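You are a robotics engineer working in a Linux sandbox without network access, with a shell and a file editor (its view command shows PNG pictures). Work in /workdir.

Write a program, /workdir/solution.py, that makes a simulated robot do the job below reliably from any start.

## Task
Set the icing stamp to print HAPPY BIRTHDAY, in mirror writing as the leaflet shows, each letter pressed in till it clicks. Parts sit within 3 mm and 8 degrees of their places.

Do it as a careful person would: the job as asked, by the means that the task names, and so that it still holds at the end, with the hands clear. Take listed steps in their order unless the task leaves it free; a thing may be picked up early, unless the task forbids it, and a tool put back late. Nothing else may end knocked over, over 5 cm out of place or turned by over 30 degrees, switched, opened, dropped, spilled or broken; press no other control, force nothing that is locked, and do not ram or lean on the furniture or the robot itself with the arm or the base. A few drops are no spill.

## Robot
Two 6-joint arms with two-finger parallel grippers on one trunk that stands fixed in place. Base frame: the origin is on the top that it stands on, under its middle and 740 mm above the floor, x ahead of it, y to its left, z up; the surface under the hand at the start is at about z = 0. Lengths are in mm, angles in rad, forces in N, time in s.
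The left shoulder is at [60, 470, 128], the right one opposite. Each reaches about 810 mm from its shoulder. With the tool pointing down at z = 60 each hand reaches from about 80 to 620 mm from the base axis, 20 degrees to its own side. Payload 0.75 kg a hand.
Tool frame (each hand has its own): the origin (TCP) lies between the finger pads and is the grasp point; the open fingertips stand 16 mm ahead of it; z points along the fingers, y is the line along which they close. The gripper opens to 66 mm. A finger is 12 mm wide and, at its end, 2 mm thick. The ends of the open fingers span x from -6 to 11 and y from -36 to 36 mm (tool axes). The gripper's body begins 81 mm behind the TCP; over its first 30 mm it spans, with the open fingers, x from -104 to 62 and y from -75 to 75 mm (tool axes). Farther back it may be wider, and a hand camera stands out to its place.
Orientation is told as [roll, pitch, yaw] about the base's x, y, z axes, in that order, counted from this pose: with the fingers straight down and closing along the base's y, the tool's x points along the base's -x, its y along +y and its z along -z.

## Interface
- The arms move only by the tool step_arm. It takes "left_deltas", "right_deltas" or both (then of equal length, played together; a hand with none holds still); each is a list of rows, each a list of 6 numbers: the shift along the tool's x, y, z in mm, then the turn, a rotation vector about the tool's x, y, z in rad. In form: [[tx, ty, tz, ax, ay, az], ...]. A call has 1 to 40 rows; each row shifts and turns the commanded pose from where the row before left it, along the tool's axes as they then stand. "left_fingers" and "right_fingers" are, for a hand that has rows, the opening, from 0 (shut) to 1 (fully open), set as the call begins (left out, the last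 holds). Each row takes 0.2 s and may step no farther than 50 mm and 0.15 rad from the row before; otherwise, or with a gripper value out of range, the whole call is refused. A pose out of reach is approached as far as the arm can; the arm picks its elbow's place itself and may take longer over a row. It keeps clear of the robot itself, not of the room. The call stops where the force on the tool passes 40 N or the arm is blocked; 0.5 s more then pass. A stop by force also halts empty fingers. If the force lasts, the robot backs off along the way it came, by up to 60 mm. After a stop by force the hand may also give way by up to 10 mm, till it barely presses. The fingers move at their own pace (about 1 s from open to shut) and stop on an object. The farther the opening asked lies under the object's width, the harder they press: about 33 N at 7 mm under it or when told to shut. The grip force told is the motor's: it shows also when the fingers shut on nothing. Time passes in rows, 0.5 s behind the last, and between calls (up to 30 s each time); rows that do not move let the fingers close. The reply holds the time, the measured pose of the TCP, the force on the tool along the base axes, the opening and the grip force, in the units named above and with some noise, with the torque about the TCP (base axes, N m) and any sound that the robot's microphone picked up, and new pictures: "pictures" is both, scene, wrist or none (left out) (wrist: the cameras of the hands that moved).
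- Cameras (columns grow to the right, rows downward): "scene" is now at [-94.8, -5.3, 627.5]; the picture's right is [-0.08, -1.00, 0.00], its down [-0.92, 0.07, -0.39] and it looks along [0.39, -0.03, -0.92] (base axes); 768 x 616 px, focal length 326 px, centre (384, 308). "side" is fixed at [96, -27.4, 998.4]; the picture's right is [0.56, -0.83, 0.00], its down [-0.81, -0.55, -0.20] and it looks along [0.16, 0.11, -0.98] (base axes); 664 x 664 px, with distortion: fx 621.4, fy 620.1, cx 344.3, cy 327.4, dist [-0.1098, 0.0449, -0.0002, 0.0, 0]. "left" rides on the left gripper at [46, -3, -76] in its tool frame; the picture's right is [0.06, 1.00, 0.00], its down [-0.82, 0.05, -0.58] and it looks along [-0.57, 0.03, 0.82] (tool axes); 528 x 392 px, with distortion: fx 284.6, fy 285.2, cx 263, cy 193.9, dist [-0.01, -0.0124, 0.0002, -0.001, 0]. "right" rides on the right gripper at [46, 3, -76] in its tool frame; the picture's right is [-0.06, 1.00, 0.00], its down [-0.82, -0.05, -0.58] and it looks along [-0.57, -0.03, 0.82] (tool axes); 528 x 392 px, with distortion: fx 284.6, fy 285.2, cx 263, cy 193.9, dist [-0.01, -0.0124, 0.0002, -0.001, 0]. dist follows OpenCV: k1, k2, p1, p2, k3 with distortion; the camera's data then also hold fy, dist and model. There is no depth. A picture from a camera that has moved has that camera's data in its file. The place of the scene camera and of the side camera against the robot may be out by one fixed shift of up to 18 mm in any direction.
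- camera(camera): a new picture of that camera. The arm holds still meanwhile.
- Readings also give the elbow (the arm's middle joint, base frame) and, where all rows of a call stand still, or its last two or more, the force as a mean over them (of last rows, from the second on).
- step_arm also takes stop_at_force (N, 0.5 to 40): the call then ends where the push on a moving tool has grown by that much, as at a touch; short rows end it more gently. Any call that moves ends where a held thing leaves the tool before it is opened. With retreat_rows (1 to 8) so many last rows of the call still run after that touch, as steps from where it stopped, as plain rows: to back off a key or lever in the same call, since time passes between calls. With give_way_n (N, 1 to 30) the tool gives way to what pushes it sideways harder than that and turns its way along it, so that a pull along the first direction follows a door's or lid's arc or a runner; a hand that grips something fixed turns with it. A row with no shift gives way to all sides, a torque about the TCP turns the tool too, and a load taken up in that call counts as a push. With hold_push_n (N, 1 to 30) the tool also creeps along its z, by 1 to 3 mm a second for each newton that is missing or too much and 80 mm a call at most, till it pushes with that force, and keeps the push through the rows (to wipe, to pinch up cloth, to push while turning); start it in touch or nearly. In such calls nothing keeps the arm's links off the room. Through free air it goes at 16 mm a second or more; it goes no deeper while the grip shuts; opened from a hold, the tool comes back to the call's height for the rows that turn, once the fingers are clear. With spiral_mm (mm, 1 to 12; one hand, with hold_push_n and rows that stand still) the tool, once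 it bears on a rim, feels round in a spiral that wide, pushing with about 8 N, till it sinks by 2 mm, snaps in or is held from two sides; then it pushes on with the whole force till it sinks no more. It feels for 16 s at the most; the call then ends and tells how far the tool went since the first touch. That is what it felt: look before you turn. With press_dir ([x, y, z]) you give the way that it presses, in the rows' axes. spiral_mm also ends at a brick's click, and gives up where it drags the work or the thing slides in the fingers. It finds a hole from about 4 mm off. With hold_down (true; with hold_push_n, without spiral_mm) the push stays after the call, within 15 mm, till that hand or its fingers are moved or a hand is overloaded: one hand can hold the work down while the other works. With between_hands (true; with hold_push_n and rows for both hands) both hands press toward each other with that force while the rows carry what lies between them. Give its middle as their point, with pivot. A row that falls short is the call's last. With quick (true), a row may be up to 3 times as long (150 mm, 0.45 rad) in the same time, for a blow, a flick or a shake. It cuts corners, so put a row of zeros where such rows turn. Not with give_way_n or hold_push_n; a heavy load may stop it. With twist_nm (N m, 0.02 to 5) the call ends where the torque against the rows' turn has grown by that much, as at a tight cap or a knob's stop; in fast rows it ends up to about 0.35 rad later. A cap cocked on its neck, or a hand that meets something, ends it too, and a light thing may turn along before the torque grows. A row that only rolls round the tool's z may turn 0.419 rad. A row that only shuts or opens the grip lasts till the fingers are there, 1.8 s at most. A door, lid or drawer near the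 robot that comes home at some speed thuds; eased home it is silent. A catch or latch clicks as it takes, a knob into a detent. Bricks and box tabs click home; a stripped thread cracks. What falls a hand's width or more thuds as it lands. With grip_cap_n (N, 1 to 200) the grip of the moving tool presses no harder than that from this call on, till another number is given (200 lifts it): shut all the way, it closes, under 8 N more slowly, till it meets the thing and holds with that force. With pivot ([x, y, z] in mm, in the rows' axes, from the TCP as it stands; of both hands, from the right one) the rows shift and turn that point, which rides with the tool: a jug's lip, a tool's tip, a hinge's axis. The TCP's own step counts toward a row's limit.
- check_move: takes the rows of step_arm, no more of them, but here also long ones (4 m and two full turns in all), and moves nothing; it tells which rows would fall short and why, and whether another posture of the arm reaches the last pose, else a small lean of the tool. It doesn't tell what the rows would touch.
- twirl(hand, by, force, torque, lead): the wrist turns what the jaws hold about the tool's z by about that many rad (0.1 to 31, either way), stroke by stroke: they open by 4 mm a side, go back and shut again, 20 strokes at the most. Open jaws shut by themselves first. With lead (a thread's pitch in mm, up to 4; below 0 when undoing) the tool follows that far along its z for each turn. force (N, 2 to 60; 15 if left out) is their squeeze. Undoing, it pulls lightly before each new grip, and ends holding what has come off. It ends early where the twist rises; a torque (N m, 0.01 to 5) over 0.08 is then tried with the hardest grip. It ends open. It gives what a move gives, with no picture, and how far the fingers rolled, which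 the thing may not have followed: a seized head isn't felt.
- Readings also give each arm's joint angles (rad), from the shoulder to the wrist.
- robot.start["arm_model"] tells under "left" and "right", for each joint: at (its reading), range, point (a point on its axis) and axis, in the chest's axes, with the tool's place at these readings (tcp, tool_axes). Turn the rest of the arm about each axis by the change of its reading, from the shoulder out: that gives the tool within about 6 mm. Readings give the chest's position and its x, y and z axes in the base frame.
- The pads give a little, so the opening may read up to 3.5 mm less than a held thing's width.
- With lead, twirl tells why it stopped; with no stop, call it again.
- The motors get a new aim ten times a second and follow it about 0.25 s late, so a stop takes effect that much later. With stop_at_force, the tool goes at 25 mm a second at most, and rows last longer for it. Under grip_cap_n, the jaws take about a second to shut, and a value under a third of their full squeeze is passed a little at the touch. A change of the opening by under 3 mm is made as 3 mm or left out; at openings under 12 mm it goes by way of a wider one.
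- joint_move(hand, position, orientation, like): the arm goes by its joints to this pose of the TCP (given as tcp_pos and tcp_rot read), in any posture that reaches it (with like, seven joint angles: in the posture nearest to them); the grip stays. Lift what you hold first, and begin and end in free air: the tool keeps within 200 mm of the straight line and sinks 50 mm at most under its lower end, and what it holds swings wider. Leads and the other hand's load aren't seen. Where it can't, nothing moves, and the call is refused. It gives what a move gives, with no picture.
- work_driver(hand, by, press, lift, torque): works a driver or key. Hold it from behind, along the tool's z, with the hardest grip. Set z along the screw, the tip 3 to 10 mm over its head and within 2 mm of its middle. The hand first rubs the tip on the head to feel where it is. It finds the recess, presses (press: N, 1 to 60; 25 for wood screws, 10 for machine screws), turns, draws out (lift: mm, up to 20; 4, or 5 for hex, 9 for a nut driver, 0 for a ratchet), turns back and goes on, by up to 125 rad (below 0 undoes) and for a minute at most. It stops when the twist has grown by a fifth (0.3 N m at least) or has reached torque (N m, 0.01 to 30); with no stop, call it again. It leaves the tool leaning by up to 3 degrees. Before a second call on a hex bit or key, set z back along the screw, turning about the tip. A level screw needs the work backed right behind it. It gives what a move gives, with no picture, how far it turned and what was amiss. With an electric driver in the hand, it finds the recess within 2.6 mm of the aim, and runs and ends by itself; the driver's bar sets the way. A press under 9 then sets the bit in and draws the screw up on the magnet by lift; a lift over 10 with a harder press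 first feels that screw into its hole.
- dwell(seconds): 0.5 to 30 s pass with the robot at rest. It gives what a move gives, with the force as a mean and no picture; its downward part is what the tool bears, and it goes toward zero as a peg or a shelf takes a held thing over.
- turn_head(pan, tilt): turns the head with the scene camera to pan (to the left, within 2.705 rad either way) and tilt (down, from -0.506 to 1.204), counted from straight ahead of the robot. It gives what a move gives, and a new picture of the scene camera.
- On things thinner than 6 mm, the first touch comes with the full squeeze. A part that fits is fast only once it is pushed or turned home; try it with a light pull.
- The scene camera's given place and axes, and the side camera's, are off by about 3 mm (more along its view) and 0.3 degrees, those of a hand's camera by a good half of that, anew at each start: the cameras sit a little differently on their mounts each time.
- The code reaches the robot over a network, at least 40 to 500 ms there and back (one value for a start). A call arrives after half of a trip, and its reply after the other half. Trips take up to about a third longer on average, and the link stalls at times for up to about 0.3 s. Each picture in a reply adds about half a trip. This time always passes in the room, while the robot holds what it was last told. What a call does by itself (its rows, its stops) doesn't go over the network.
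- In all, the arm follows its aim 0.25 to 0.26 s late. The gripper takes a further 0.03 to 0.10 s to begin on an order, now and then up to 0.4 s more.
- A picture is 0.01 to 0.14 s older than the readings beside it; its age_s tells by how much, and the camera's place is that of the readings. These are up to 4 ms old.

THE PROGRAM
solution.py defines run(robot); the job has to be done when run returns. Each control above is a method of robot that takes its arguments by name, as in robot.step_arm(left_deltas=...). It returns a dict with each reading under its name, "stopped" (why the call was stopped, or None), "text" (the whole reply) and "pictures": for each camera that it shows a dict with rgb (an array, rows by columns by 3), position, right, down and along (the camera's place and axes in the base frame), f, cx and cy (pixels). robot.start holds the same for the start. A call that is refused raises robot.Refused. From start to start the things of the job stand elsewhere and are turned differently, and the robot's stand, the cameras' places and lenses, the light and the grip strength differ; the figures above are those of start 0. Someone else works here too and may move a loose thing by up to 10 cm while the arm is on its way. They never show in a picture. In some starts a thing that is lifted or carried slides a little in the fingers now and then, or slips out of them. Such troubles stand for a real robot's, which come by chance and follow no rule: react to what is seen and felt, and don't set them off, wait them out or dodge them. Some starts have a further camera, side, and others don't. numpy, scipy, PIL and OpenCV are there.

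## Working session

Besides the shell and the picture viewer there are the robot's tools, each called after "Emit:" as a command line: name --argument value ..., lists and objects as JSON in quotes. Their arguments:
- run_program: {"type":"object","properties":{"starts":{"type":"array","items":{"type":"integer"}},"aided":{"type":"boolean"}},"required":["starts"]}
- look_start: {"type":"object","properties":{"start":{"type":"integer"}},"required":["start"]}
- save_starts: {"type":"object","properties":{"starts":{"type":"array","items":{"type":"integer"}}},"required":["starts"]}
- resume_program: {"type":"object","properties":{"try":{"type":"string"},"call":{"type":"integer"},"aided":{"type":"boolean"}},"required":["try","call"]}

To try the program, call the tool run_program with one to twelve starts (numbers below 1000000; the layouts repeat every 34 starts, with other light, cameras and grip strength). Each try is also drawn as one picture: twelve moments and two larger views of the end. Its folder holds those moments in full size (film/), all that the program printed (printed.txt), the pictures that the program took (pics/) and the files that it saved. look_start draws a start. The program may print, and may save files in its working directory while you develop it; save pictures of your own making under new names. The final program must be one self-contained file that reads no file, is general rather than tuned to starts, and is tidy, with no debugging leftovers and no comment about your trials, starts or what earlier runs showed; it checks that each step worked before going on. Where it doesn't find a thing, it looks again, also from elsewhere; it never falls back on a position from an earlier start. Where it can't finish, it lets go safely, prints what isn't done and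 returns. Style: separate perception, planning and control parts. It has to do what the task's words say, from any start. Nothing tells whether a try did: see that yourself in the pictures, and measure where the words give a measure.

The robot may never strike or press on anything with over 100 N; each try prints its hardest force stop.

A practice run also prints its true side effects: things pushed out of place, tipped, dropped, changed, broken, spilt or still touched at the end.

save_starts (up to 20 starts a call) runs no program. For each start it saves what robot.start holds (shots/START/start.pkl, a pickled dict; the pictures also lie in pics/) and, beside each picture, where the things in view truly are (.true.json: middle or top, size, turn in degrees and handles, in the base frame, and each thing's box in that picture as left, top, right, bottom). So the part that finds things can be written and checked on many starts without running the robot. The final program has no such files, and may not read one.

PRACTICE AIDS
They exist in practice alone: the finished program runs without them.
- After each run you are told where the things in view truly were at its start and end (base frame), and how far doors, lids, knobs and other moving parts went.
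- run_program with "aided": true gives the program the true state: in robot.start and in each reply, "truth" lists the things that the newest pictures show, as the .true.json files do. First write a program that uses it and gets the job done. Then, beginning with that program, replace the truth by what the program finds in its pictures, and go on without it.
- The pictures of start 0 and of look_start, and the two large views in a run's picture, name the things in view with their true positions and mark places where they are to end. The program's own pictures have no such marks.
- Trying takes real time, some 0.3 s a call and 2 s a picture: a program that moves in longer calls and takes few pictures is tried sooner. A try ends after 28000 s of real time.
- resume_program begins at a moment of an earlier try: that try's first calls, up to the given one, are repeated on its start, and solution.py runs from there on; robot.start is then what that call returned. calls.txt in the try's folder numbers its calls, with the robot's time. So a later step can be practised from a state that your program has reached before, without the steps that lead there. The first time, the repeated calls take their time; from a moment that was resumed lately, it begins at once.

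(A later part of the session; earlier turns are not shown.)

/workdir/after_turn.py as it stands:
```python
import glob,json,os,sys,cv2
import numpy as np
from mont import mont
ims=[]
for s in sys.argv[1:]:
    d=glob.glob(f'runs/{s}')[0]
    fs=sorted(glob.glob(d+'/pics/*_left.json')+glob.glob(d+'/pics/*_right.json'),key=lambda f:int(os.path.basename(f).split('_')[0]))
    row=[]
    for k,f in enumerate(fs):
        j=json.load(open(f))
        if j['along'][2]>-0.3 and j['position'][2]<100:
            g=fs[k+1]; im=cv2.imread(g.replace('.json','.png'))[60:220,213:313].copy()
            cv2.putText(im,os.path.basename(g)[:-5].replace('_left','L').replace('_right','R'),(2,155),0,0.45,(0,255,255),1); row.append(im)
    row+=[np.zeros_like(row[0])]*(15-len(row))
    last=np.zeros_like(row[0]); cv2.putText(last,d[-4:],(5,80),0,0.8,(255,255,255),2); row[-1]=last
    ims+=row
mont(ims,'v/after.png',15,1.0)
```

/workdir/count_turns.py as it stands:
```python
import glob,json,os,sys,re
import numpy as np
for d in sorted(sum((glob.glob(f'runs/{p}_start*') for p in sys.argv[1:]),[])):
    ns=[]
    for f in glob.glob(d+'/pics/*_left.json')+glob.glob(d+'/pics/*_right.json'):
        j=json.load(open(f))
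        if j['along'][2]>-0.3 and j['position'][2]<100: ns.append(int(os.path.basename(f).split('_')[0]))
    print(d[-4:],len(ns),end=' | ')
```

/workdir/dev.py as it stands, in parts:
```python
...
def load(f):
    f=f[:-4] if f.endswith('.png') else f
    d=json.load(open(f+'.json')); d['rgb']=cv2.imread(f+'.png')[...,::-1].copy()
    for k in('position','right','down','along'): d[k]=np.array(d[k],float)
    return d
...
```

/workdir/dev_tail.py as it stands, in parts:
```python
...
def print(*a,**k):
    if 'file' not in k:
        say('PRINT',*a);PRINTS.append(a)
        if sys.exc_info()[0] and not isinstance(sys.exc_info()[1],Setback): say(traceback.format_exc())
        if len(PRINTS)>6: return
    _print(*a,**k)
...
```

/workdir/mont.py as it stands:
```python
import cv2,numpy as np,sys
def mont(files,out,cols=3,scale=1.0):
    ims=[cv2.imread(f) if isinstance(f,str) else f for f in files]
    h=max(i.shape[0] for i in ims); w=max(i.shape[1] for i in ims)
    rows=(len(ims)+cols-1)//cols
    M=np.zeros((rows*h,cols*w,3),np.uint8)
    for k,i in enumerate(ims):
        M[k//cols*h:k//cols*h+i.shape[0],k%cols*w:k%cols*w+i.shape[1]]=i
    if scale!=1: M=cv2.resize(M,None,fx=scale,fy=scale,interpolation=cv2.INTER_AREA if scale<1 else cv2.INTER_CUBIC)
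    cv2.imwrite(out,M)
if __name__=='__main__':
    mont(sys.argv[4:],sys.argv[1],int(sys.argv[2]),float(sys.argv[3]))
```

Emit:
run_program --starts '[1027,2041,2044,2047,2050,2053,2056,2059,2062,2065,2068,2071]'

```text
start 1027: the program ran to its end; ended at 1739 s after 1138 calls; force stops 0; side effects: none; picture: runs/034_start1027/film.png
truly, at the start (base frame, mm): icing stamp middle [250.0, 120.0, 17.0], turned 176.0 degrees; h-letter tile middle [389.0, 162.0, 8.0], turned -4.0 degrees; a-letter tile middle [564.0, 387.0, 8.0], turned 94.0 degrees; p-letter tile middle [303.0, -126.0, 8.0], turned 111.0 degrees; p-letter tile middle [299.0, 246.0, 8.0], turned -112.0 degrees; y-letter tile middle [275.0, -75.0, 8.0], turned -43.0 degrees; b-letter tile middle [151.0, 28.0, 8.0], turned 99.0 degrees; i-letter tile middle [235.0, 242.0, 8.0], turned 63.0 degrees; r-letter tile middle [415.0, 271.0, 8.0], turned -97.0 degrees; t-letter tile middle [388.0, 343.0, 8.0], turned -104.0 degrees; h-letter tile middle [450.0, 82.0, 8.0], turned -163.0 degrees; d-letter tile middle [320.0, 434.0, 8.0], turned 75.0 degrees; a-letter tile middle [381.0, 31.0, 8.0], turned -130.0 degrees; y-letter tile middle [344.0, 202.0, 8.0], turned -157.0 degrees; v-letter tile middle [277.0, 0.0, 11.0], turned 93.0 degrees; l-letter tile middle [404.0, -54.0, 11.0], turned -97.0 degrees
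truly, at the end (base frame, mm): icing stamp middle [250.0, 119.0, 17.0], turned 175.0 degrees; h-letter tile middle [202.0, 99.0, 37.0], turned 175.0 degrees; a-letter tile middle [309.0, 138.0, 37.0], turned 174.0 degrees; p-letter tile middle [270.0, 93.0, 37.0], turned 174.0 degrees; p-letter tile middle [248.0, 95.0, 37.0], turned 175.0 degrees; y-letter tile middle [293.0, 91.0, 37.0], turned 174.0 degrees; b-letter tile middle [171.0, 150.0, 37.0], turned 174.0 degrees; i-letter tile middle [194.0, 148.0, 37.0], turned 174.0 degrees; r-letter tile middle [217.0, 146.0, 37.0], turned 174.0 degrees; t-letter tile middle [240.0, 144.0, 37.0], turned 174.0 degrees; h-letter tile middle [263.0, 142.0, 37.0], turned 174.0 degrees; d-letter tile middle [286.0, 140.0, 37.0], turned 174.0 degrees; a-letter tile middle [225.0, 97.0, 37.0], turned 173.0 degrees; y-letter tile middle [332.0, 136.0, 37.0], turned 174.0 degrees; roller handle middle [385.0, -460.0, 103.0], turned -90.0 degrees; e-letter tile middle [338.0, 354.0, 11.0], turned 85.0 degrees
Setback: the left arm has not arrived.
Setback: the fingers have not closed on the tile alone.
Done: every letter of HAPPY BIRTHDAY has clicked into its socket.

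start 2041: the program ran to its end; ended at 1737 s after 965 calls; force stops 0; side effects: none; picture: runs/034_start2041/film.png
truly, at the start (base frame, mm): icing stamp middle [263.0, 199.0, 17.0], turned -104.0 degrees; h-letter tile middle [113.0, 169.0, 8.0], turned 28.0 degrees; a-letter tile middle [380.0, 26.0, 8.0], turned 50.0 degrees; p-letter tile middle [83.0, 84.0, 8.0], turned -10.0 degrees; p-letter tile middle [373.0, 144.0, 8.0], turned -30.0 degrees; y-letter tile middle [214.0, -161.0, 8.0], turned 153.0 degrees; b-letter tile middle [141.0, -86.0, 8.0], turned 19.0 degrees; i-letter tile middle [72.0, -1.0, 8.0], turned 106.0 degrees; r-letter tile middle [16.0, 253.0, 8.0], turned 95.0 degrees; t-letter tile middle [163.0, 224.0, 8.0], turned 168.0 degrees; h-letter tile middle [55.0, 163.0, 8.0], turned 22.0 degrees; d-letter tile middle [236.0, 58.0, 8.0], turned -9.0 degrees; a-letter tile middle [139.0, 322.0, 8.0], turned 18.0 degrees; y-letter tile middle [372.0, -68.0, 8.0], turned -93.0 degrees; leaflet middle [539.0, -460.0, 133.0], turned -90.0 degrees; roller handle middle [285.0, -460.0, 103.0], turned -90.0 degrees
truly, at the end (base frame, mm): icing stamp middle [263.0, 199.0, 17.0], turned -104.0 degrees; h-letter tile middle [276.0, 149.0, 37.0], turned -105.0 degrees; a-letter tile middle [254.0, 261.0, 37.0], turned -103.0 degrees; p-letter tile middle [292.0, 216.0, 37.0], turned -104.0 degrees; p-letter tile middle [287.0, 194.0, 37.0], turned -104.0 degrees; y-letter tile middle [260.0, 283.0, 37.0], turned -105.0 degrees; b-letter tile middle [221.0, 127.0, 37.0], turned -105.0 degrees; i-letter tile middle [226.0, 149.0, 37.0], turned -103.0 degrees; r-letter tile middle [232.0, 172.0, 37.0], turned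 -104.0 degrees; t-letter tile middle [237.0, 194.0, 37.0], turned -104.0 degrees; h-letter tile middle [243.0, 216.0, 37.0], turned -104.0 degrees; d-letter tile middle [249.0, 239.0, 37.0], turned -104.0 degrees; a-letter tile middle [281.0, 171.0, 37.0], turned -104.0 degrees; y-letter tile middle [298.0, 238.0, 37.0], turned -104.0 degrees; roller handle middle [285.0, -460.0, 103.0], turned -90.0 degrees; e-letter tile middle [238.0, 354.0, 11.0], turned 85.0 degrees
Setback: the stamp is not where it was.
Done: every letter of HAPPY BIRTHDAY has clicked into its socket.

start 2044: the program ran to its end; ended at 1671 s after 913 calls; force stops 0; side effects: none; picture: runs/034_start2044/film.png
truly, at the start (base frame, mm): icing stamp middle [314.0, 130.0, 17.0], turned -172.0 degrees; h-letter tile middle [248.0, 305.0, 8.0], turned -67.0 degrees; a-letter tile middle [382.0, 384.0, 8.0], turned -147.0 degrees; p-letter tile middle [316.0, -54.0, 8.0], turned -96.0 degrees; p-letter tile middle [328.0, 304.0, 8.0], turned 155.0 degrees; y-letter tile middle [411.0, -36.0, 8.0], turned -84.0 degrees; b-letter tile middle [454.0, 184.0, 8.0], turned -71.0 degrees; i-letter tile middle [186.0, -66.0, 8.0], turned 99.0 degrees; r-letter tile middle [420.0, 287.0, 8.0], turned 66.0 degrees; t-letter tile middle [194.0, 258.0, 8.0], turned -46.0 degrees; h-letter tile middle [297.0, -101.0, 8.0], turned -78.0 degrees; d-letter tile middle [162.0, 63.0, 8.0], turned 41.0 degrees; a-letter tile middle [455.0, 119.0, 8.0], turned 38.0 degrees; y-letter tile middle [88.0, 48.0, 8.0], turned -102.0 degrees; v-letter tile middle [227.0, 0.0, 11.0], turned 93.0 degrees; l-letter tile middle [354.0, -54.0, 11.0], turned -97.0 degrees
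truly, at the end (base frame, mm): icing stamp middle [312.0, 132.0, 17.0], turned -172.0 degrees; h-letter tile middle [270.0, 102.0, 37.0], turned -172.0 degrees; a-letter tile middle [366.0, 163.0, 37.0], turned -172.0 degrees; p-letter tile middle [316.0, 108.0, 37.0], turned -172.0 degrees; p-letter tile middle [339.0, 111.0, 37.0], turned -172.0 degrees; y-letter tile middle [361.0, 114.0, 37.0], turned -172.0 degrees; b-letter tile middle [229.0, 144.0, 37.0], turned -172.0 degrees; i-letter tile middle [252.0, 148.0, 37.0], turned -172.0 degrees; r-letter tile middle [275.0, 151.0, 37.0], turned -173.0 degrees; t-letter tile middle [298.0, 154.0, 37.0], turned -173.0 degrees; h-letter tile middle [321.0, 157.0, 37.0], turned -172.0 degrees; d-letter tile middle [343.0, 160.0, 37.0], turned -173.0 degrees; a-letter tile middle [293.0, 105.0, 37.0], turned -173.0 degrees; y-letter tile middle [389.0, 167.0, 37.0], turned -172.0 degrees; roller handle middle [335.0, -460.0, 103.0], turned -90.0 degrees; e-letter tile middle [288.0, 354.0, 11.0], turned 85.0 degrees
Done: every letter of HAPPY BIRTHDAY has clicked into its socket.

start 2047: the program ran to its end; ended at 1499 s after 936 calls; force stops 0; side effects: none; picture: runs/034_start2047/film.png
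truly, at the start (base frame, mm): icing stamp middle [250.0, 120.0, 17.0], turned 176.0 degrees; h-letter tile middle [389.0, 162.0, 8.0], turned -4.0 degrees; a-letter tile middle [564.0, 386.0, 8.0], turned 94.0 degrees; p-letter tile middle [303.0, -126.0, 8.0], turned 111.0 degrees; p-letter tile middle [299.0, 246.0, 8.0], turned -112.0 degrees; y-letter tile middle [275.0, -75.0, 8.0], turned -43.0 degrees; b-letter tile middle [151.0, 28.0, 8.0], turned 99.0 degrees; i-letter tile middle [236.0, 242.0, 8.0], turned 63.0 degrees; r-letter tile middle [415.0, 270.0, 8.0], turned -97.0 degrees; t-letter tile middle [388.0, 343.0, 8.0], turned -104.0 degrees; h-letter tile middle [450.0, 81.0, 8.0], turned -163.0 degrees; d-letter tile middle [320.0, 434.0, 8.0], turned 75.0 degrees; a-letter tile middle [381.0, 31.0, 8.0], turned -130.0 degrees; y-letter tile middle [344.0, 201.0, 8.0], turned -157.0 degrees; l-letter tile middle [404.0, -54.0, 11.0], turned -97.0 degrees; v-letter tile middle [277.0, 0.0, 11.0], turned 93.0 degrees
truly, at the end (base frame, mm): icing stamp middle [192.0, 138.0, 17.0], turned 174.0 degrees; h-letter tile middle [144.0, 119.0, 37.0], turned 173.0 degrees; a-letter tile middle [252.0, 156.0, 37.0], turned 173.0 degrees; p-letter tile middle [213.0, 112.0, 37.0], turned 174.0 degrees; p-letter tile middle [190.0, 114.0, 37.0], turned 173.0 degrees; y-letter tile middle [236.0, 109.0, 37.0], turned 173.0 degrees; b-letter tile middle [115.0, 170.0, 37.0], turned 174.0 degrees; i-letter tile middle [138.0, 168.0, 37.0], turned 174.0 degrees; r-letter tile middle [161.0, 165.0, 37.0], turned 174.0 degrees; t-letter tile middle [183.0, 163.0, 37.0], turned 173.0 degrees; h-letter tile middle [206.0, 161.0, 37.0], turned 173.0 degrees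; d-letter tile middle [229.0, 158.0, 37.0], turned 173.0 degrees; a-letter tile middle [167.0, 116.0, 37.0], turned 175.0 degrees; y-letter tile middle [275.0, 153.0, 37.0], turned 174.0 degrees; roller handle middle [385.0, -460.0, 103.0], turned -90.0 degrees; e-letter tile middle [338.0, 354.0, 11.0], turned 85.0 degrees
Setback: the stamp is not where it was.
Done: every letter of HAPPY BIRTHDAY has clicked into its socket.

start 2050: the program ran to its end; ended at 1412 s after 938 calls; force stops 0; side effects: none; picture: runs/034_start2050/film.png
truly, at the start (base frame, mm): icing stamp middle [255.0, 163.0, 17.0], turned -92.0 degrees; h-letter tile middle [336.0, 175.0, 8.0], turned 77.0 degrees; a-letter tile middle [173.0, 223.0, 8.0], turned -125.0 degrees; p-letter tile middle [332.0, 65.0, 8.0], turned -26.0 degrees; p-letter tile middle [354.0, 252.0, 8.0], turned -10.0 degrees; y-letter tile middle [121.0, -65.0, 8.0], turned -117.0 degrees; b-letter tile middle [252.0, 298.0, 8.0], turned -178.0 degrees; i-letter tile middle [282.0, -139.0, 8.0], turned 18.0 degrees; r-letter tile middle [60.0, 283.0, 8.0], turned -36.0 degrees; t-letter tile middle [355.0, 302.0, 8.0], turned -22.0 degrees; h-letter tile middle [73.0, 139.0, 8.0], turned 142.0 degrees; d-letter tile middle [134.0, 124.0, 8.0], turned -92.0 degrees; a-letter tile middle [144.0, 308.0, 8.0], turned 39.0 degrees; y-letter tile middle [89.0, 8.0, 8.0], turned -110.0 degrees; leaflet middle [539.0, -460.0, 133.0], turned -90.0 degrees; roller handle middle [285.0, -460.0, 103.0], turned -90.0 degrees
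truly, at the end (base frame, mm): icing stamp middle [254.0, 166.0, 17.0], turned -92.0 degrees; h-letter tile middle [276.0, 119.0, 37.0], turned -92.0 degrees; a-letter tile middle [277.0, 142.0, 37.0], turned -93.0 degrees; p-letter tile middle [278.0, 165.0, 37.0], turned -92.0 degrees; p-letter tile middle [279.0, 188.0, 37.0], turned -92.0 degrees; y-letter tile middle [234.0, 247.0, 37.0], turned -93.0 degrees; b-letter tile middle [227.0, 86.0, 37.0], turned -93.0 degrees; i-letter tile middle [228.0, 109.0, 37.0], turned -92.0 degrees; r-letter tile middle [229.0, 132.0, 37.0], turned -91.0 degrees; t-letter tile middle [230.0, 155.0, 37.0], turned -92.0 degrees; h-letter tile middle [231.0, 178.0, 37.0], turned -92.0 degrees; d-letter tile middle [232.0, 201.0, 37.0], turned -92.0 degrees; a-letter tile middle [233.0, 224.0, 37.0], turned -93.0 degrees; y-letter tile middle [280.0, 211.0, 37.0], turned -92.0 degrees; roller handle middle [285.0, -460.0, 103.0], turned -90.0 degrees; e-letter tile middle [238.0, 354.0, 11.0], turned 85.0 degrees
Setback: the fingers have not closed on the tile alone.
Done: every letter of HAPPY BIRTHDAY has clicked into its socket.

start 2053: the program ran to its end; ended at 1648 s after 1005 calls; force stops 0; side effects: none; picture: runs/034_start2053/film.png
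truly, at the start (base frame, mm): icing stamp middle [297.0, 84.0, 17.0], turned -178.0 degrees; h-letter tile middle [422.0, 458.0, 8.0], turned -140.0 degrees; a-letter tile middle [253.0, 342.0, 8.0], turned 135.0 degrees; p-letter tile middle [486.0, -134.0, 8.0], turned 106.0 degrees; p-letter tile middle [336.0, 299.0, 8.0], turned -101.0 degrees; y-letter tile middle [163.0, -53.0, 8.0], turned -55.0 degrees; b-letter tile middle [335.0, 239.0, 8.0], turned 72.0 degrees; i-letter tile middle [384.0, -167.0, 8.0], turned 166.0 degrees; r-letter tile middle [489.0, 305.0, 8.0], turned -45.0 degrees; t-letter tile middle [246.0, 458.0, 8.0], turned -124.0 degrees; h-letter tile middle [226.0, -108.0, 8.0], turned -64.0 degrees; d-letter tile middle [293.0, 406.0, 8.0], turned -151.0 degrees; a-letter tile middle [430.0, 214.0, 8.0], turned 69.0 degrees; y-letter tile middle [480.0, -43.0, 8.0], turned 49.0 degrees; roller handle middle [385.0, -460.0, 103.0], turned -90.0 degrees; zigzag ring middle [356.0, -588.0, 5.0], turned 90.0 degrees
truly, at the end (base frame, mm): icing stamp middle [298.0, 83.0, 17.0], turned -178.0 degrees; h-letter tile middle [309.0, 108.0, 37.0], turned -179.0 degrees; a-letter tile middle [355.0, 109.0, 37.0], turned -179.0 degrees; p-letter tile middle [321.0, 60.0, 37.0], turned -178.0 degrees; p-letter tile middle [298.0, 59.0, 37.0], turned -179.0 degrees; y-letter tile middle [344.0, 61.0, 37.0], turned -179.0 degrees; b-letter tile middle [217.0, 105.0, 37.0], turned -179.0 degrees; i-letter tile middle [240.0, 106.0, 37.0], turned -178.0 degrees; r-letter tile middle [263.0, 107.0, 37.0], turned -179.0 degrees; t-letter tile middle [286.0, 107.0, 37.0], turned -179.0 degrees; h-letter tile middle [252.0, 58.0, 37.0], turned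 -178.0 degrees; d-letter tile middle [332.0, 108.0, 37.0], turned -178.0 degrees; a-letter tile middle [275.0, 59.0, 37.0], turned -178.0 degrees; y-letter tile middle [378.0, 110.0, 37.0], turned -178.0 degrees; roller handle middle [385.0, -460.0, 103.0], turned -90.0 degrees; e-letter tile middle [338.0, 354.0, 11.0], turned 85.0 degrees
Setback: a tile is not where it was.
Setback: no tile is to be made out at [253. 341.].
Done: every letter of HAPPY BIRTHDAY has clicked into its socket.

start 2056: the program ran to its end; ended at 1517 s after 893 calls; force stops 0; side effects: none; picture: runs/034_start2056/film.png
truly, at the start (base frame, mm): icing stamp middle [314.0, 160.0, 17.0], turned -97.0 degrees; h-letter tile middle [228.0, 366.0, 8.0], turned 64.0 degrees; a-letter tile middle [43.0, 215.0, 8.0], turned -116.0 degrees; p-letter tile middle [205.0, 172.0, 8.0], turned -4.0 degrees; p-letter tile middle [225.0, 93.0, 8.0], turned -85.0 degrees; y-letter tile middle [188.0, 34.0, 8.0], turned -170.0 degrees; b-letter tile middle [396.0, -32.0, 8.0], turned 150.0 degrees; i-letter tile middle [426.0, -105.0, 8.0], turned -63.0 degrees; r-letter tile middle [218.0, 282.0, 8.0], turned -63.0 degrees; t-letter tile middle [158.0, 268.0, 8.0], turned 53.0 degrees; h-letter tile middle [242.0, -181.0, 8.0], turned -110.0 degrees; d-letter tile middle [438.0, 166.0, 8.0], turned 80.0 degrees; a-letter tile middle [141.0, 142.0, 8.0], turned 165.0 degrees; y-letter tile middle [415.0, 62.0, 8.0], turned 48.0 degrees; v-letter tile middle [227.0, 0.0, 11.0], turned 93.0 degrees; l-letter tile middle [354.0, -54.0, 11.0], turned -97.0 degrees
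truly, at the end (base frame, mm): icing stamp middle [313.0, 162.0, 17.0], turned -97.0 degrees; h-letter tile middle [330.0, 113.0, 37.0], turned -98.0 degrees; a-letter tile middle [296.0, 222.0, 37.0], turned -98.0 degrees; p-letter tile middle [336.0, 159.0, 37.0], turned -98.0 degrees; p-letter tile middle [339.0, 182.0, 37.0], turned -98.0 degrees; y-letter tile middle [299.0, 245.0, 37.0], turned -98.0 degrees; b-letter tile middle [278.0, 85.0, 37.0], turned -97.0 degrees; i-letter tile middle [281.0, 108.0, 37.0], turned -98.0 degrees; r-letter tile middle [284.0, 131.0, 37.0], turned -97.0 degrees; t-letter tile middle [287.0, 154.0, 37.0], turned -97.0 degrees; h-letter tile middle [290.0, 176.0, 37.0], turned -97.0 degrees; d-letter tile middle [293.0, 199.0, 37.0], turned -97.0 degrees; a-letter tile middle [333.0, 136.0, 37.0], turned -97.0 degrees; y-letter tile middle [342.0, 204.0, 37.0], turned -97.0 degrees; roller handle middle [335.0, -460.0, 103.0], turned -90.0 degrees; e-letter tile middle [288.0, 354.0, 11.0], turned 85.0 degrees
Done: every letter of HAPPY BIRTHDAY has clicked into its socket.

start 2059: the program ran to its end; ended at 1392 s after 912 calls; force stops 0; side effects: none; picture: runs/034_start2059/film.png
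truly, at the start (base frame, mm): icing stamp middle [173.0, 206.0, 17.0], turned -77.0 degrees; h-letter tile middle [477.0, 395.0, 8.0], turned -62.0 degrees; a-letter tile middle [381.0, 163.0, 8.0], turned 106.0 degrees; p-letter tile middle [491.0, -102.0, 8.0], turned -147.0 degrees; p-letter tile middle [370.0, 482.0, 8.0], turned -57.0 degrees; y-letter tile middle [411.0, 255.0, 8.0], turned 128.0 degrees; b-letter tile middle [117.0, 51.0, 8.0], turned -54.0 degrees; i-letter tile middle [382.0, 116.0, 8.0], turned -46.0 degrees; r-letter tile middle [330.0, 237.0, 8.0], turned 159.0 degrees; t-letter tile middle [496.0, 199.0, 8.0], turned -178.0 degrees; h-letter tile middle [316.0, -9.0, 8.0], turned -72.0 degrees; d-letter tile middle [312.0, 281.0, 8.0], turned -36.0 degrees; a-letter tile middle [314.0, 96.0, 8.0], turned -165.0 degrees; y-letter tile middle [353.0, -67.0, 8.0], turned -118.0 degrees; v-letter tile middle [277.0, 50.0, 11.0], turned 93.0 degrees; l-letter tile middle [404.0, -4.0, 11.0], turned -97.0 degrees
truly, at the end (base frame, mm): icing stamp middle [171.0, 211.0, 17.0], turned -76.0 degrees; h-letter tile middle [145.0, 216.0, 37.0], turned -77.0 degrees; a-letter tile middle [134.0, 261.0, 37.0], turned -77.0 degrees; p-letter tile middle [189.0, 239.0, 37.0], turned -76.0 degrees; p-letter tile middle [194.0, 216.0, 37.0], turned -76.0 degrees; y-letter tile middle [128.0, 283.0, 37.0], turned -76.0 degrees; b-letter tile middle [166.0, 127.0, 37.0], turned -76.0 degrees; i-letter tile middle [161.0, 149.0, 37.0], turned -77.0 degrees; r-letter tile middle [155.0, 172.0, 37.0], turned -77.0 degrees; t-letter tile middle [150.0, 194.0, 37.0], turned -77.0 degrees; h-letter tile middle [205.0, 172.0, 37.0], turned -76.0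 degrees; d-letter tile middle [139.0, 239.0, 37.0], turned -76.0 degrees; a-letter tile middle [199.0, 194.0, 37.0], turned -76.0 degrees; y-letter tile middle [183.0, 261.0, 37.0], turned -76.0 degrees; roller handle middle [385.0, -410.0, 103.0], turned -90.0 degrees; e-letter tile middle [338.0, 404.0, 11.0], turned 85.0 degrees
Setback: a tile is not where it was.
Setback: no tile is to be made out at [331. 236.].
Done: every letter of HAPPY BIRTHDAY has clicked into its socket.

start 2062: the program ran to its end; ended at 1503 s after 947 calls; force stops 0; side effects: none; picture: runs/034_start2062/film.png
truly, at the start (base frame, mm): icing stamp middle [263.0, 194.0, 17.0], turned -96.0 degrees; h-letter tile middle [148.0, 185.0, 8.0], turned 97.0 degrees; a-letter tile middle [329.0, 478.0, 8.0], turned -123.0 degrees; p-letter tile middle [393.0, -8.0, 8.0], turned -78.0 degrees; p-letter tile middle [347.0, 422.0, 8.0], turned 26.0 degrees; y-letter tile middle [380.0, 146.0, 8.0], turned 159.0 degrees; b-letter tile middle [59.0, 239.0, 8.0], turned 81.0 degrees; i-letter tile middle [300.0, 371.0, 8.0], turned 175.0 degrees; r-letter tile middle [92.0, 193.0, 8.0], turned -152.0 degrees; t-letter tile middle [380.0, 331.0, 8.0], turned -147.0 degrees; h-letter tile middle [107.0, -42.0, 8.0], turned -46.0 degrees; d-letter tile middle [199.0, 509.0, 8.0], turned 49.0 degrees; a-letter tile middle [89.0, 128.0, 8.0], turned 164.0 degrees; y-letter tile middle [392.0, 249.0, 8.0], turned -56.0 degrees; leaflet middle [539.0, -410.0, 133.0], turned -90.0 degrees; roller handle middle [285.0, -410.0, 103.0], turned -90.0 degrees
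truly, at the end (base frame, mm): icing stamp middle [262.0, 193.0, 17.0], turned -97.0 degrees; h-letter tile middle [281.0, 145.0, 37.0], turned -96.0 degrees; a-letter tile middle [245.0, 253.0, 37.0], turned -96.0 degrees; p-letter tile middle [286.0, 191.0, 37.0], turned -97.0 degrees; p-letter tile middle [289.0, 213.0, 37.0], turned -97.0 degrees; y-letter tile middle [291.0, 236.0, 37.0], turned -96.0 degrees; b-letter tile middle [229.0, 116.0, 37.0], turned -96.0 degrees; i-letter tile middle [232.0, 139.0, 37.0], turned -96.0 degrees; r-letter tile middle [234.0, 162.0, 37.0], turned -96.0 degrees; t-letter tile middle [237.0, 185.0, 37.0], turned -96.0 degrees; h-letter tile middle [240.0, 207.0, 37.0], turned -96.0 degrees; d-letter tile middle [242.0, 230.0, 37.0], turned -97.0 degrees; a-letter tile middle [283.0, 168.0, 37.0], turned -97.0 degrees; y-letter tile middle [247.0, 276.0, 37.0], turned -96.0 degrees; roller handle middle [285.0, -410.0, 103.0], turned -90.0 degrees; e-letter tile middle [238.0, 404.0, 11.0], turned 85.0 degrees
Done: every letter of HAPPY BIRTHDAY has clicked into its socket.

start 2065: the program ran to its end; ended at 1482 s after 973 calls; force stops 0; side effects: none; picture: runs/034_start2065/film.png
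truly, at the start (base frame, mm): icing stamp middle [323.0, 165.0, 17.0], turned -90.0 degrees; h-letter tile middle [400.0, -26.0, 8.0], turned -52.0 degrees; a-letter tile middle [204.0, 389.0, 8.0], turned -85.0 degrees; p-letter tile middle [121.0, 44.0, 8.0], turned 176.0 degrees; p-letter tile middle [414.0, 275.0, 8.0], turned 44.0 degrees; y-letter tile middle [269.0, -78.0, 8.0], turned -180.0 degrees; b-letter tile middle [135.0, 108.0, 8.0], turned 42.0 degrees; i-letter tile middle [108.0, -23.0, 8.0], turned 54.0 degrees; r-letter tile middle [230.0, 292.0, 8.0], turned -166.0 degrees; t-letter tile middle [448.0, 92.0, 8.0], turned 67.0 degrees; h-letter tile middle [140.0, -120.0, 8.0], turned 71.0 degrees; d-letter tile middle [247.0, 400.0, 8.0], turned -60.0 degrees; a-letter tile middle [206.0, 195.0, 8.0], turned -45.0 degrees; y-letter tile middle [308.0, 21.0, 8.0], turned -77.0 degrees; v-letter tile middle [227.0, 0.0, 11.0], turned 93.0 degrees; l-letter tile middle [354.0, -54.0, 11.0], turned -97.0 degrees
truly, at the end (base frame, mm): icing stamp middle [320.0, 168.0, 17.0], turned -90.0 degrees; h-letter tile middle [344.0, 122.0, 37.0], turned -89.0 degrees; a-letter tile middle [296.0, 226.0, 37.0], turned -90.0 degrees; p-letter tile middle [344.0, 191.0, 37.0], turned -90.0 degrees; p-letter tile middle [344.0, 168.0, 37.0], turned -89.0 degrees; y-letter tile middle [296.0, 249.0, 37.0], turned -90.0 degrees; b-letter tile middle [296.0, 88.0, 37.0], turned -90.0 degrees; i-letter tile middle [296.0, 111.0, 37.0], turned -90.0 degrees; r-letter tile middle [296.0, 134.0, 37.0], turned -90.0 degrees; t-letter tile middle [296.0, 157.0, 37.0], turned -90.0 degrees; h-letter tile middle [296.0, 180.0, 37.0], turned -90.0 degrees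; d-letter tile middle [296.0, 203.0, 37.0], turned -91.0 degrees; a-letter tile middle [344.0, 145.0, 37.0], turned -90.0 degrees; y-letter tile middle [344.0, 214.0, 37.0], turned -91.0 degrees; roller handle middle [335.0, -460.0, 103.0], turned -90.0 degrees; e-letter tile middle [288.0, 354.0, 11.0], turned 85.0 degrees
Done: every letter of HAPPY BIRTHDAY has clicked into its socket.

start 2068: the program ran to its end; ended at 1297 s after 913 calls; force stops 0; side effects: none; picture: runs/034_start2068/film.png
truly, at the start (base frame, mm): icing stamp middle [343.0, 163.0, 17.0], turned -87.0 degrees; h-letter tile middle [351.0, 361.0, 8.0], turned -26.0 degrees; a-letter tile middle [152.0, 301.0, 8.0], turned 35.0 degrees; p-letter tile middle [412.0, 342.0, 8.0], turned 140.0 degrees; p-letter tile middle [155.0, -32.0, 8.0], turned 50.0 degrees; y-letter tile middle [418.0, -149.0, 8.0], turned 83.0 degrees; b-letter tile middle [240.0, 262.0, 8.0], turned 0.0 degrees; i-letter tile middle [420.0, 19.0, 8.0], turned 7.0 degrees; r-letter tile middle [286.0, 312.0, 8.0], turned 129.0 degrees; t-letter tile middle [423.0, 267.0, 8.0], turned 18.0 degrees; h-letter tile middle [257.0, 51.0, 8.0], turned 15.0 degrees; d-letter tile middle [174.0, 194.0, 8.0], turned 145.0 degrees; a-letter tile middle [163.0, 127.0, 8.0], turned -132.0 degrees; y-letter tile middle [407.0, -83.0, 8.0], turned -13.0 degrees; v-letter tile middle [227.0, 0.0, 11.0], turned 93.0 degrees; l-letter tile middle [354.0, -54.0, 11.0], turned -97.0 degrees
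truly, at the end (base frame, mm): icing stamp middle [341.0, 167.0, 17.0], turned -88.0 degrees; h-letter tile middle [316.0, 178.0, 37.0], turned -89.0 degrees; a-letter tile middle [315.0, 224.0, 37.0], turned -88.0 degrees; p-letter tile middle [365.0, 168.0, 37.0], turned -88.0 degrees; p-letter tile middle [364.0, 191.0, 37.0], turned -89.0 degrees; y-letter tile middle [314.0, 247.0, 37.0], turned -88.0 degrees; b-letter tile middle [320.0, 86.0, 37.0], turned -89.0 degrees; i-letter tile middle [319.0, 109.0, 37.0], turned -88.0 degrees; r-letter tile middle [318.0, 132.0, 37.0], turned -88.0 degrees; t-letter tile middle [317.0, 155.0, 37.0], turned -89.0 degrees; h-letter tile middle [366.0, 122.0, 37.0], turned -88.0 degrees; d-letter tile middle [316.0, 201.0, 37.0], turned -88.0 degrees; a-letter tile middle [366.0, 145.0, 37.0], turned -89.0 degrees; y-letter tile middle [363.0, 214.0, 37.0], turned -88.0 degrees; roller handle middle [335.0, -460.0, 103.0], turned -90.0 degrees; e-letter tile middle [288.0, 354.0, 11.0], turned 85.0 degrees
Done: every letter of HAPPY BIRTHDAY has clicked into its socket.

start 2071: the program ran to its end; ended at 1383 s after 909 calls; force stops 0; side effects: none; picture: runs/034_start2071/film.png
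truly, at the start (base frame, mm): icing stamp middle [304.0, 154.0, 17.0], turned -96.0 degrees; h-letter tile middle [429.0, 115.0, 8.0], turned -147.0 degrees; a-letter tile middle [420.0, 488.0, 8.0], turned -123.0 degrees; p-letter tile middle [151.0, 72.0, 8.0], turned -177.0 degrees; p-letter tile middle [184.0, 181.0, 8.0], turned -138.0 degrees; y-letter tile middle [400.0, -13.0, 8.0], turned -43.0 degrees; b-letter tile middle [389.0, 36.0, 8.0], turned -80.0 degrees; i-letter tile middle [269.0, 4.0, 8.0], turned 20.0 degrees; r-letter tile middle [351.0, 298.0, 8.0], turned -110.0 degrees; t-letter tile middle [119.0, 206.0, 8.0], turned -55.0 degrees; h-letter tile middle [94.0, -116.0, 8.0], turned 116.0 degrees; d-letter tile middle [356.0, 446.0, 8.0], turned -65.0 degrees; a-letter tile middle [132.0, 282.0, 8.0], turned 64.0 degrees; y-letter tile middle [227.0, -56.0, 8.0], turned 172.0 degrees; roller handle middle [335.0, -460.0, 103.0], turned -90.0 degrees; leaflet middle [589.0, -460.0, 133.0], turned -90.0 degrees
truly, at the end (base frame, mm): icing stamp middle [302.0, 159.0, 17.0], turned -97.0 degrees; h-letter tile middle [320.0, 110.0, 37.0], turned -97.0 degrees; a-letter tile middle [285.0, 219.0, 37.0], turned -97.0 degrees; p-letter tile middle [328.0, 179.0, 37.0], turned -97.0 degrees; p-letter tile middle [326.0, 156.0, 37.0], turned -98.0 degrees; y-letter tile middle [331.0, 202.0, 37.0], turned -97.0 degrees; b-letter tile middle [268.0, 82.0, 37.0], turned -98.0 degrees; i-letter tile middle [271.0, 105.0, 37.0], turned -96.0 degrees; r-letter tile middle [274.0, 128.0, 37.0], turned -97.0 degrees; t-letter tile middle [277.0, 151.0, 37.0], turned -97.0 degrees; h-letter tile middle [279.0, 173.0, 37.0], turned -97.0 degrees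; d-letter tile middle [282.0, 196.0, 37.0], turned -97.0 degrees; a-letter tile middle [323.0, 133.0, 37.0], turned -97.0 degrees; y-letter tile middle [288.0, 242.0, 37.0], turned -96.0 degrees; roller handle middle [335.0, -460.0, 103.0], turned -90.0 degrees; e-letter tile middle [288.0, 354.0, 11.0], turned 85.0 degrees
Done: every letter of HAPPY BIRTHDAY has clicked into its socket.
```

```bash
cd /workdir; cat > measure.py <<'E'
import numpy as np
from scipy.optimize import linear_sum_assignment
D="""1027 250 119 175|202 99 175,309 138 174,270 93 174,248 95 175,293 91 174,171 150 174,194 148 174,217 146 174,240 144 174,263 142 174,286 140 174,225 97 173,332 136 174
2041 263 199 -104|276 149 -105,254 261 -103,292 216 -104,287 194 -104,260 283 -105,221 127 -105,226 149 -103,232 172 -104,237 194 -104,243 216 -104,249 239 -104,281 171 -104,298 238 -104
2044 312 132 -172|270 102 -172,366 163 -172,316 108 -172,339 111 -172,361 114 -172,229 144 -172,252 148 -172,275 151 -173,298 154 -173,321 157 -172,343 160 -173,293 105 -173,389 167 -172
2047 192 138 174|144 119 173,252 156 173,213 112 174,190 114 173,236 109 173,115 170 174,138 168 174,161 165 174,183 163 173,206 161 173,229 158 173,167 116 175,275 153 174
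2050 254 166 -92|276 119 -92,277 142 -93,278 165 -92,279 188 -92,234 247 -93,227 86 -93,228 109 -92,229 132 -91,230 155 -92,231 178 -92,232 201 -92,233 224 -93,280 211 -92
2053 298 83 -178|309 108 -179,355 109 -179,321 60 -178,298 59 -179,344 61 -179,217 105 -179,240 106 -178,263 107 -179,286 107 -179,252 58 -178,332 108 -178,275 59 -178,378 110 -178
2056 313 162 -97|330 113 -98,296 222 -98,336 159 -98,339 182 -98,299 245 -98,278 85 -97,281 108 -98,284 131 -97,287 154 -97,290 176 -97,293 199 -97,333 136 -97,342 204 -97
2059 171 211 -76|145 216 -77,134 261 -77,189 239 -76,194 216 -76,128 283 -76,166 127 -76,161 149 -77,155 172 -77,150 194 -77,205 172 -76,139 239 -76,199 194 -76,183 261 -76
2062 262 193 -97|281 145 -96,245 253 -96,286 191 -97,289 213 -97,291 236 -96,229 116 -96,232 139 -96,234 162 -96,237 185 -96,240 207 -96,242 230 -97,283 168 -97,247 276 -96
2065 320 168 -90|344 122 -89,296 226 -90,344 191 -90,344 168 -89,296 249 -90,296 88 -90,296 111 -90,296 134 -90,296 157 -90,296 180 -90,296 203 -91,344 145 -90,344 214 -91
2068 341 167 -88|316 178 -89,315 224 -88,365 168 -88,364 191 -89,314 247 -88,320 86 -89,319 109 -88,318 132 -88,317 155 -89,366 122 -88,316 201 -88,366 145 -89,363 214 -88
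2071 302 159 -97|320 110 -97,285 219 -97,328 179 -97,326 156 -98,331 202 -97,268 82 -98,271 105 -96,274 128 -97,277 151 -97,279 173 -97,282 196 -97,323 133 -97,288 242 -96"""
T="HAPPYBIRTHDAY"
S=np.array([[((len(w)-1)/2-i)*23,y] for w,y in (("HAPPY",24),("BIRTHDAY",-24)) for i in range(len(w))])
for l in D.split('\n'):
    h,t=l.split('|'); n,x,y,a=map(float,h.split()); t=np.array([list(map(float,q.split())) for q in t.split(',')])
    c,s=np.cos(np.radians(a)),np.sin(np.radians(a)); loc=(t[:,:2]-[x,y])@np.array([[c,-s],[s,c]])
    C=np.linalg.norm(loc[:,None]-S[None],axis=2)+1e3*np.array([[p!=q for q in T] for p in T])
    r,k=linear_sum_assignment(C)
    print(int(n),'worst %.1f mm'%C[r,k].max(),'%.0f deg'%abs((t[:,2]-a+180)%360-180).max())
E
python measure.py; python count_turns.py 034; echo; python - <<'E'
import glob,json,os,cv2,numpy as np
from mont import mont
ims=[]
for s in (1027,2041,2047,2050):
    d=f'runs/034_start{s}'
    fs=sorted(glob.glob(d+'/pics/*.png'),key=lambda f:int(os.path.basename(f).split('_')[0]))
    nums=[int(os.path.basename(f).split('_')[0]) for f in fs]
    sc=[k for k,f in enumerate(fs) if 'scene' in f and nums[k]>10][1:]
    print(s,[nums[k] for k in sc])
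    for k in sc:
        if 'scene' in fs[k-1]: continue
        for f in fs[k-1:k]:
            im=cv2.imread(f); cv2.putText(im,f"{s} {os.path.basename(f)[:-4]}",(5,385),0,0.8,(0,255,255),2); ims.append(im)
mont(ims,'v/sb.png',4,0.6)
E
```

```text
1027 worst 0.9 mm 2 deg
2041 worst 1.2 mm 1 deg
2044 worst 1.0 mm 1 deg
2047 worst 0.9 mm 1 deg
2050 worst 1.2 mm 1 deg
2053 worst 1.3 mm 1 deg
2056 worst 1.4 mm 1 deg
2059 worst 1.2 mm 1 deg
2062 worst 1.0 mm 1 deg
2065 worst 0.5 mm 1 deg
2068 worst 0.7 mm 1 deg
2071 worst 0.7 mm 1 deg
1027 16 | 2041 13 | 2044 13 | 2047 13 | 2050 14 | 2053 13 | 2056 13 | 2059 14 | 2062 13 | 2065 14 | 2068 14 | 2071 13 | 
1027 [404, 440]
2041 [719]
2047 [317]
2050 [626]
```

View /workdir/v/sb.png

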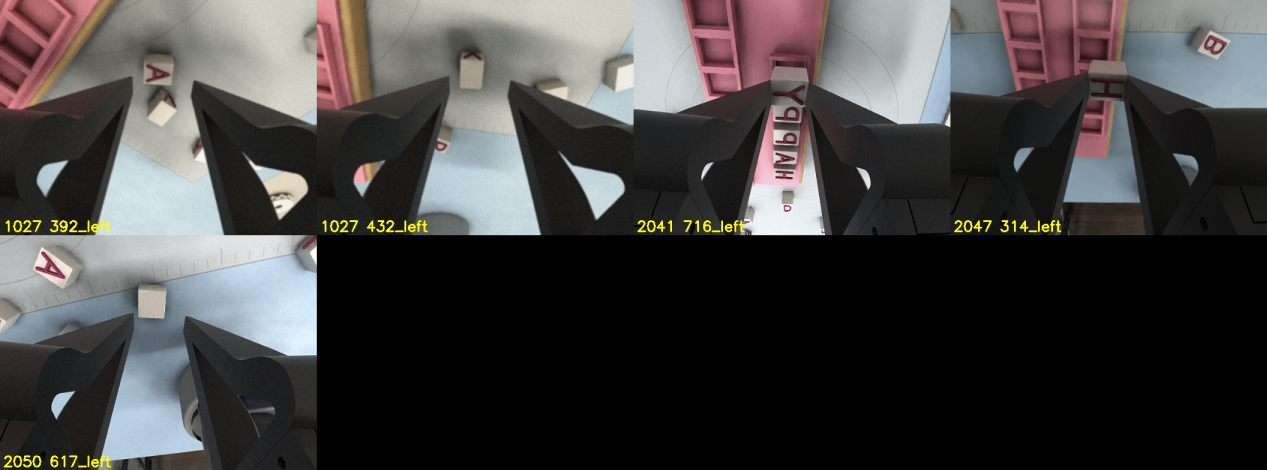

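```bash
cd /workdir; python after_turn.py 034_start2050 034_start2059 034_start2065 034_start2068; python - <<'E'
import glob,json,os,cv2,numpy as np
from mont import mont
def seq(d,lo,hi,n):
    fs=sorted(glob.glob(f'runs/{d}/pics/*_left.json'),key=lambda f:int(os.path.basename(f).split('_')[0]))
    ims=[]
    for f in fs:
        k=int(os.path.basename(f).split('_')[0])
        if lo<=k<=hi:
            j=json.load(open(f)); im=cv2.imread(f.replace('.json','.png'))[0:260,133:393].copy()
            cv2.putText(im,f"{d[-4:]} {k}",(2,15),0,0.5,(0,120,255),2)
            cv2.putText(im,f"{np.round(j['position']).astype(int)}",(2,252),0,0.5,(0,255,255),2); ims.append(im)
    return (ims+[np.zeros_like(ims[0])]*n)[:n]
mont(seq('034_start1027',345,560,16),'v/seq.png',8,0.72)
a,b=cv2.imread('v/after.png'),cv2.imread('v/seq.png')
a=cv2.resize(a,None,fx=0.7,fy=0.7,interpolation=cv2.INTER_AREA)
W=max(a.shape[1],b.shape[1]); pad=lambda i:np.pad(i,((0,0),(0,W-i.shape[1]),(0,0)))
cv2.imwrite('v/both.png',np.vstack([pad(b),pad(a)]))
E
```

```text
(no output)
```

View /workdir/v/both.png

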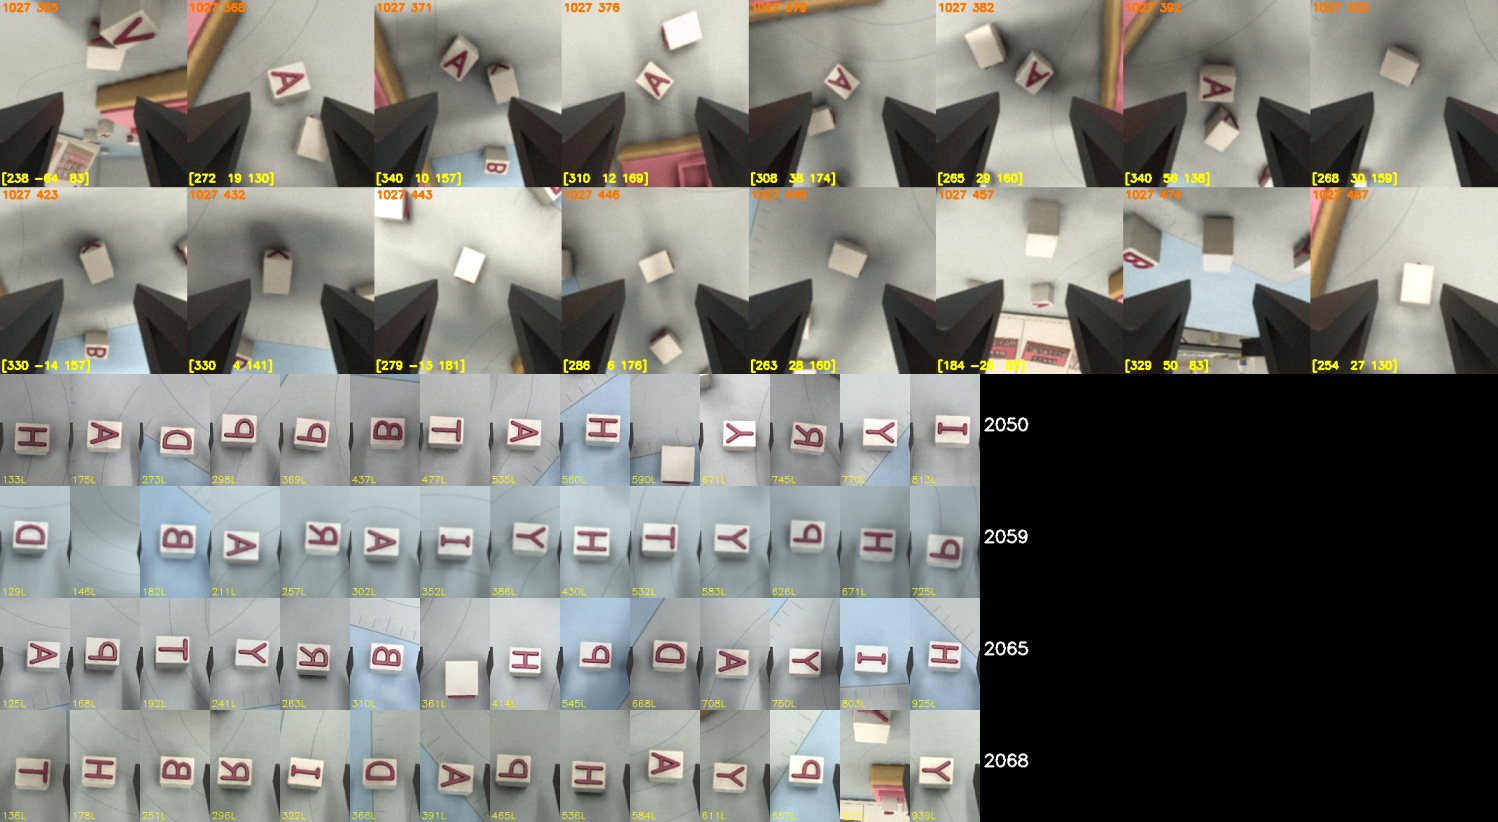

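```bash
cd /workdir; python - <<'E'
import glob,json,os,cv2,numpy as np
from mont import mont
d='runs/034_start1027'
fs=sorted(glob.glob(d+'/pics/*.json'),key=lambda f:int(os.path.basename(f).split('_')[0]))
out=[]
for f in fs:
    j=json.load(open(f)); n=os.path.basename(f)[:-5]; k=int(n.split('_')[0])
    if not 280<k<680: continue
    if 'scene' in n or 'side' in n: out.append(n); continue
    p,a=np.array(j['position']),np.array(j['along'])
    ray=a+np.array(j['down'])*(-0.3); q=p+ray*(10-p[2])/ray[2]
    out.append(f"{k}({q[0]:.0f},{q[1]:.0f}{'t' if a[2]>-0.3 else ''})")
print(' '.join(out))
names=[os.path.basename(f)[:-5] for f in fs if 320<int(os.path.basename(f).split('_')[0])<=368]
print(names)
ims=[]
for n in names[-6:]:
    im=cv2.imread(f'{d}/pics/{n}.png'); cv2.putText(im,n,(5,385),0,0.8,(0,255,255),2); ims.append(im)
mont(ims,'v/seq.png',3,0.75)
E
```

```text
284(389,159) 307(435,136t) 323(420,149) 326(388,19) 334(382,26) 355(315,37t) 368(306,29) 371(285,15) 376(301,18) 379(305,21) 382(307,18) 392(305,19) 404_scene 420(290,-14) 423(276,-8) 432(284,-12) 440_scene 443(280,-10) 446(282,-10) 449(283,-16) 457(314,0t) 474(209,-62t) 487(289,30) 491(266,17) 499(276,13) 518(299,22t) 531(263,11) 534(402,161) 539(403,159) 549(190,97) 551(190,99) 562(184,100) 565(372,15) 570(383,13) 578(210,96) 582(214,96) 597(206,98) 603(296,249) 613(234,96) 615(240,94) 626(229,95) 629(273,-75) 637(274,-88) 656(266,-52t) 668(258,-55) 671(457,70) 679(449,81)
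['323_left', '326_left', '334_left', '355_left', '368_left']
```

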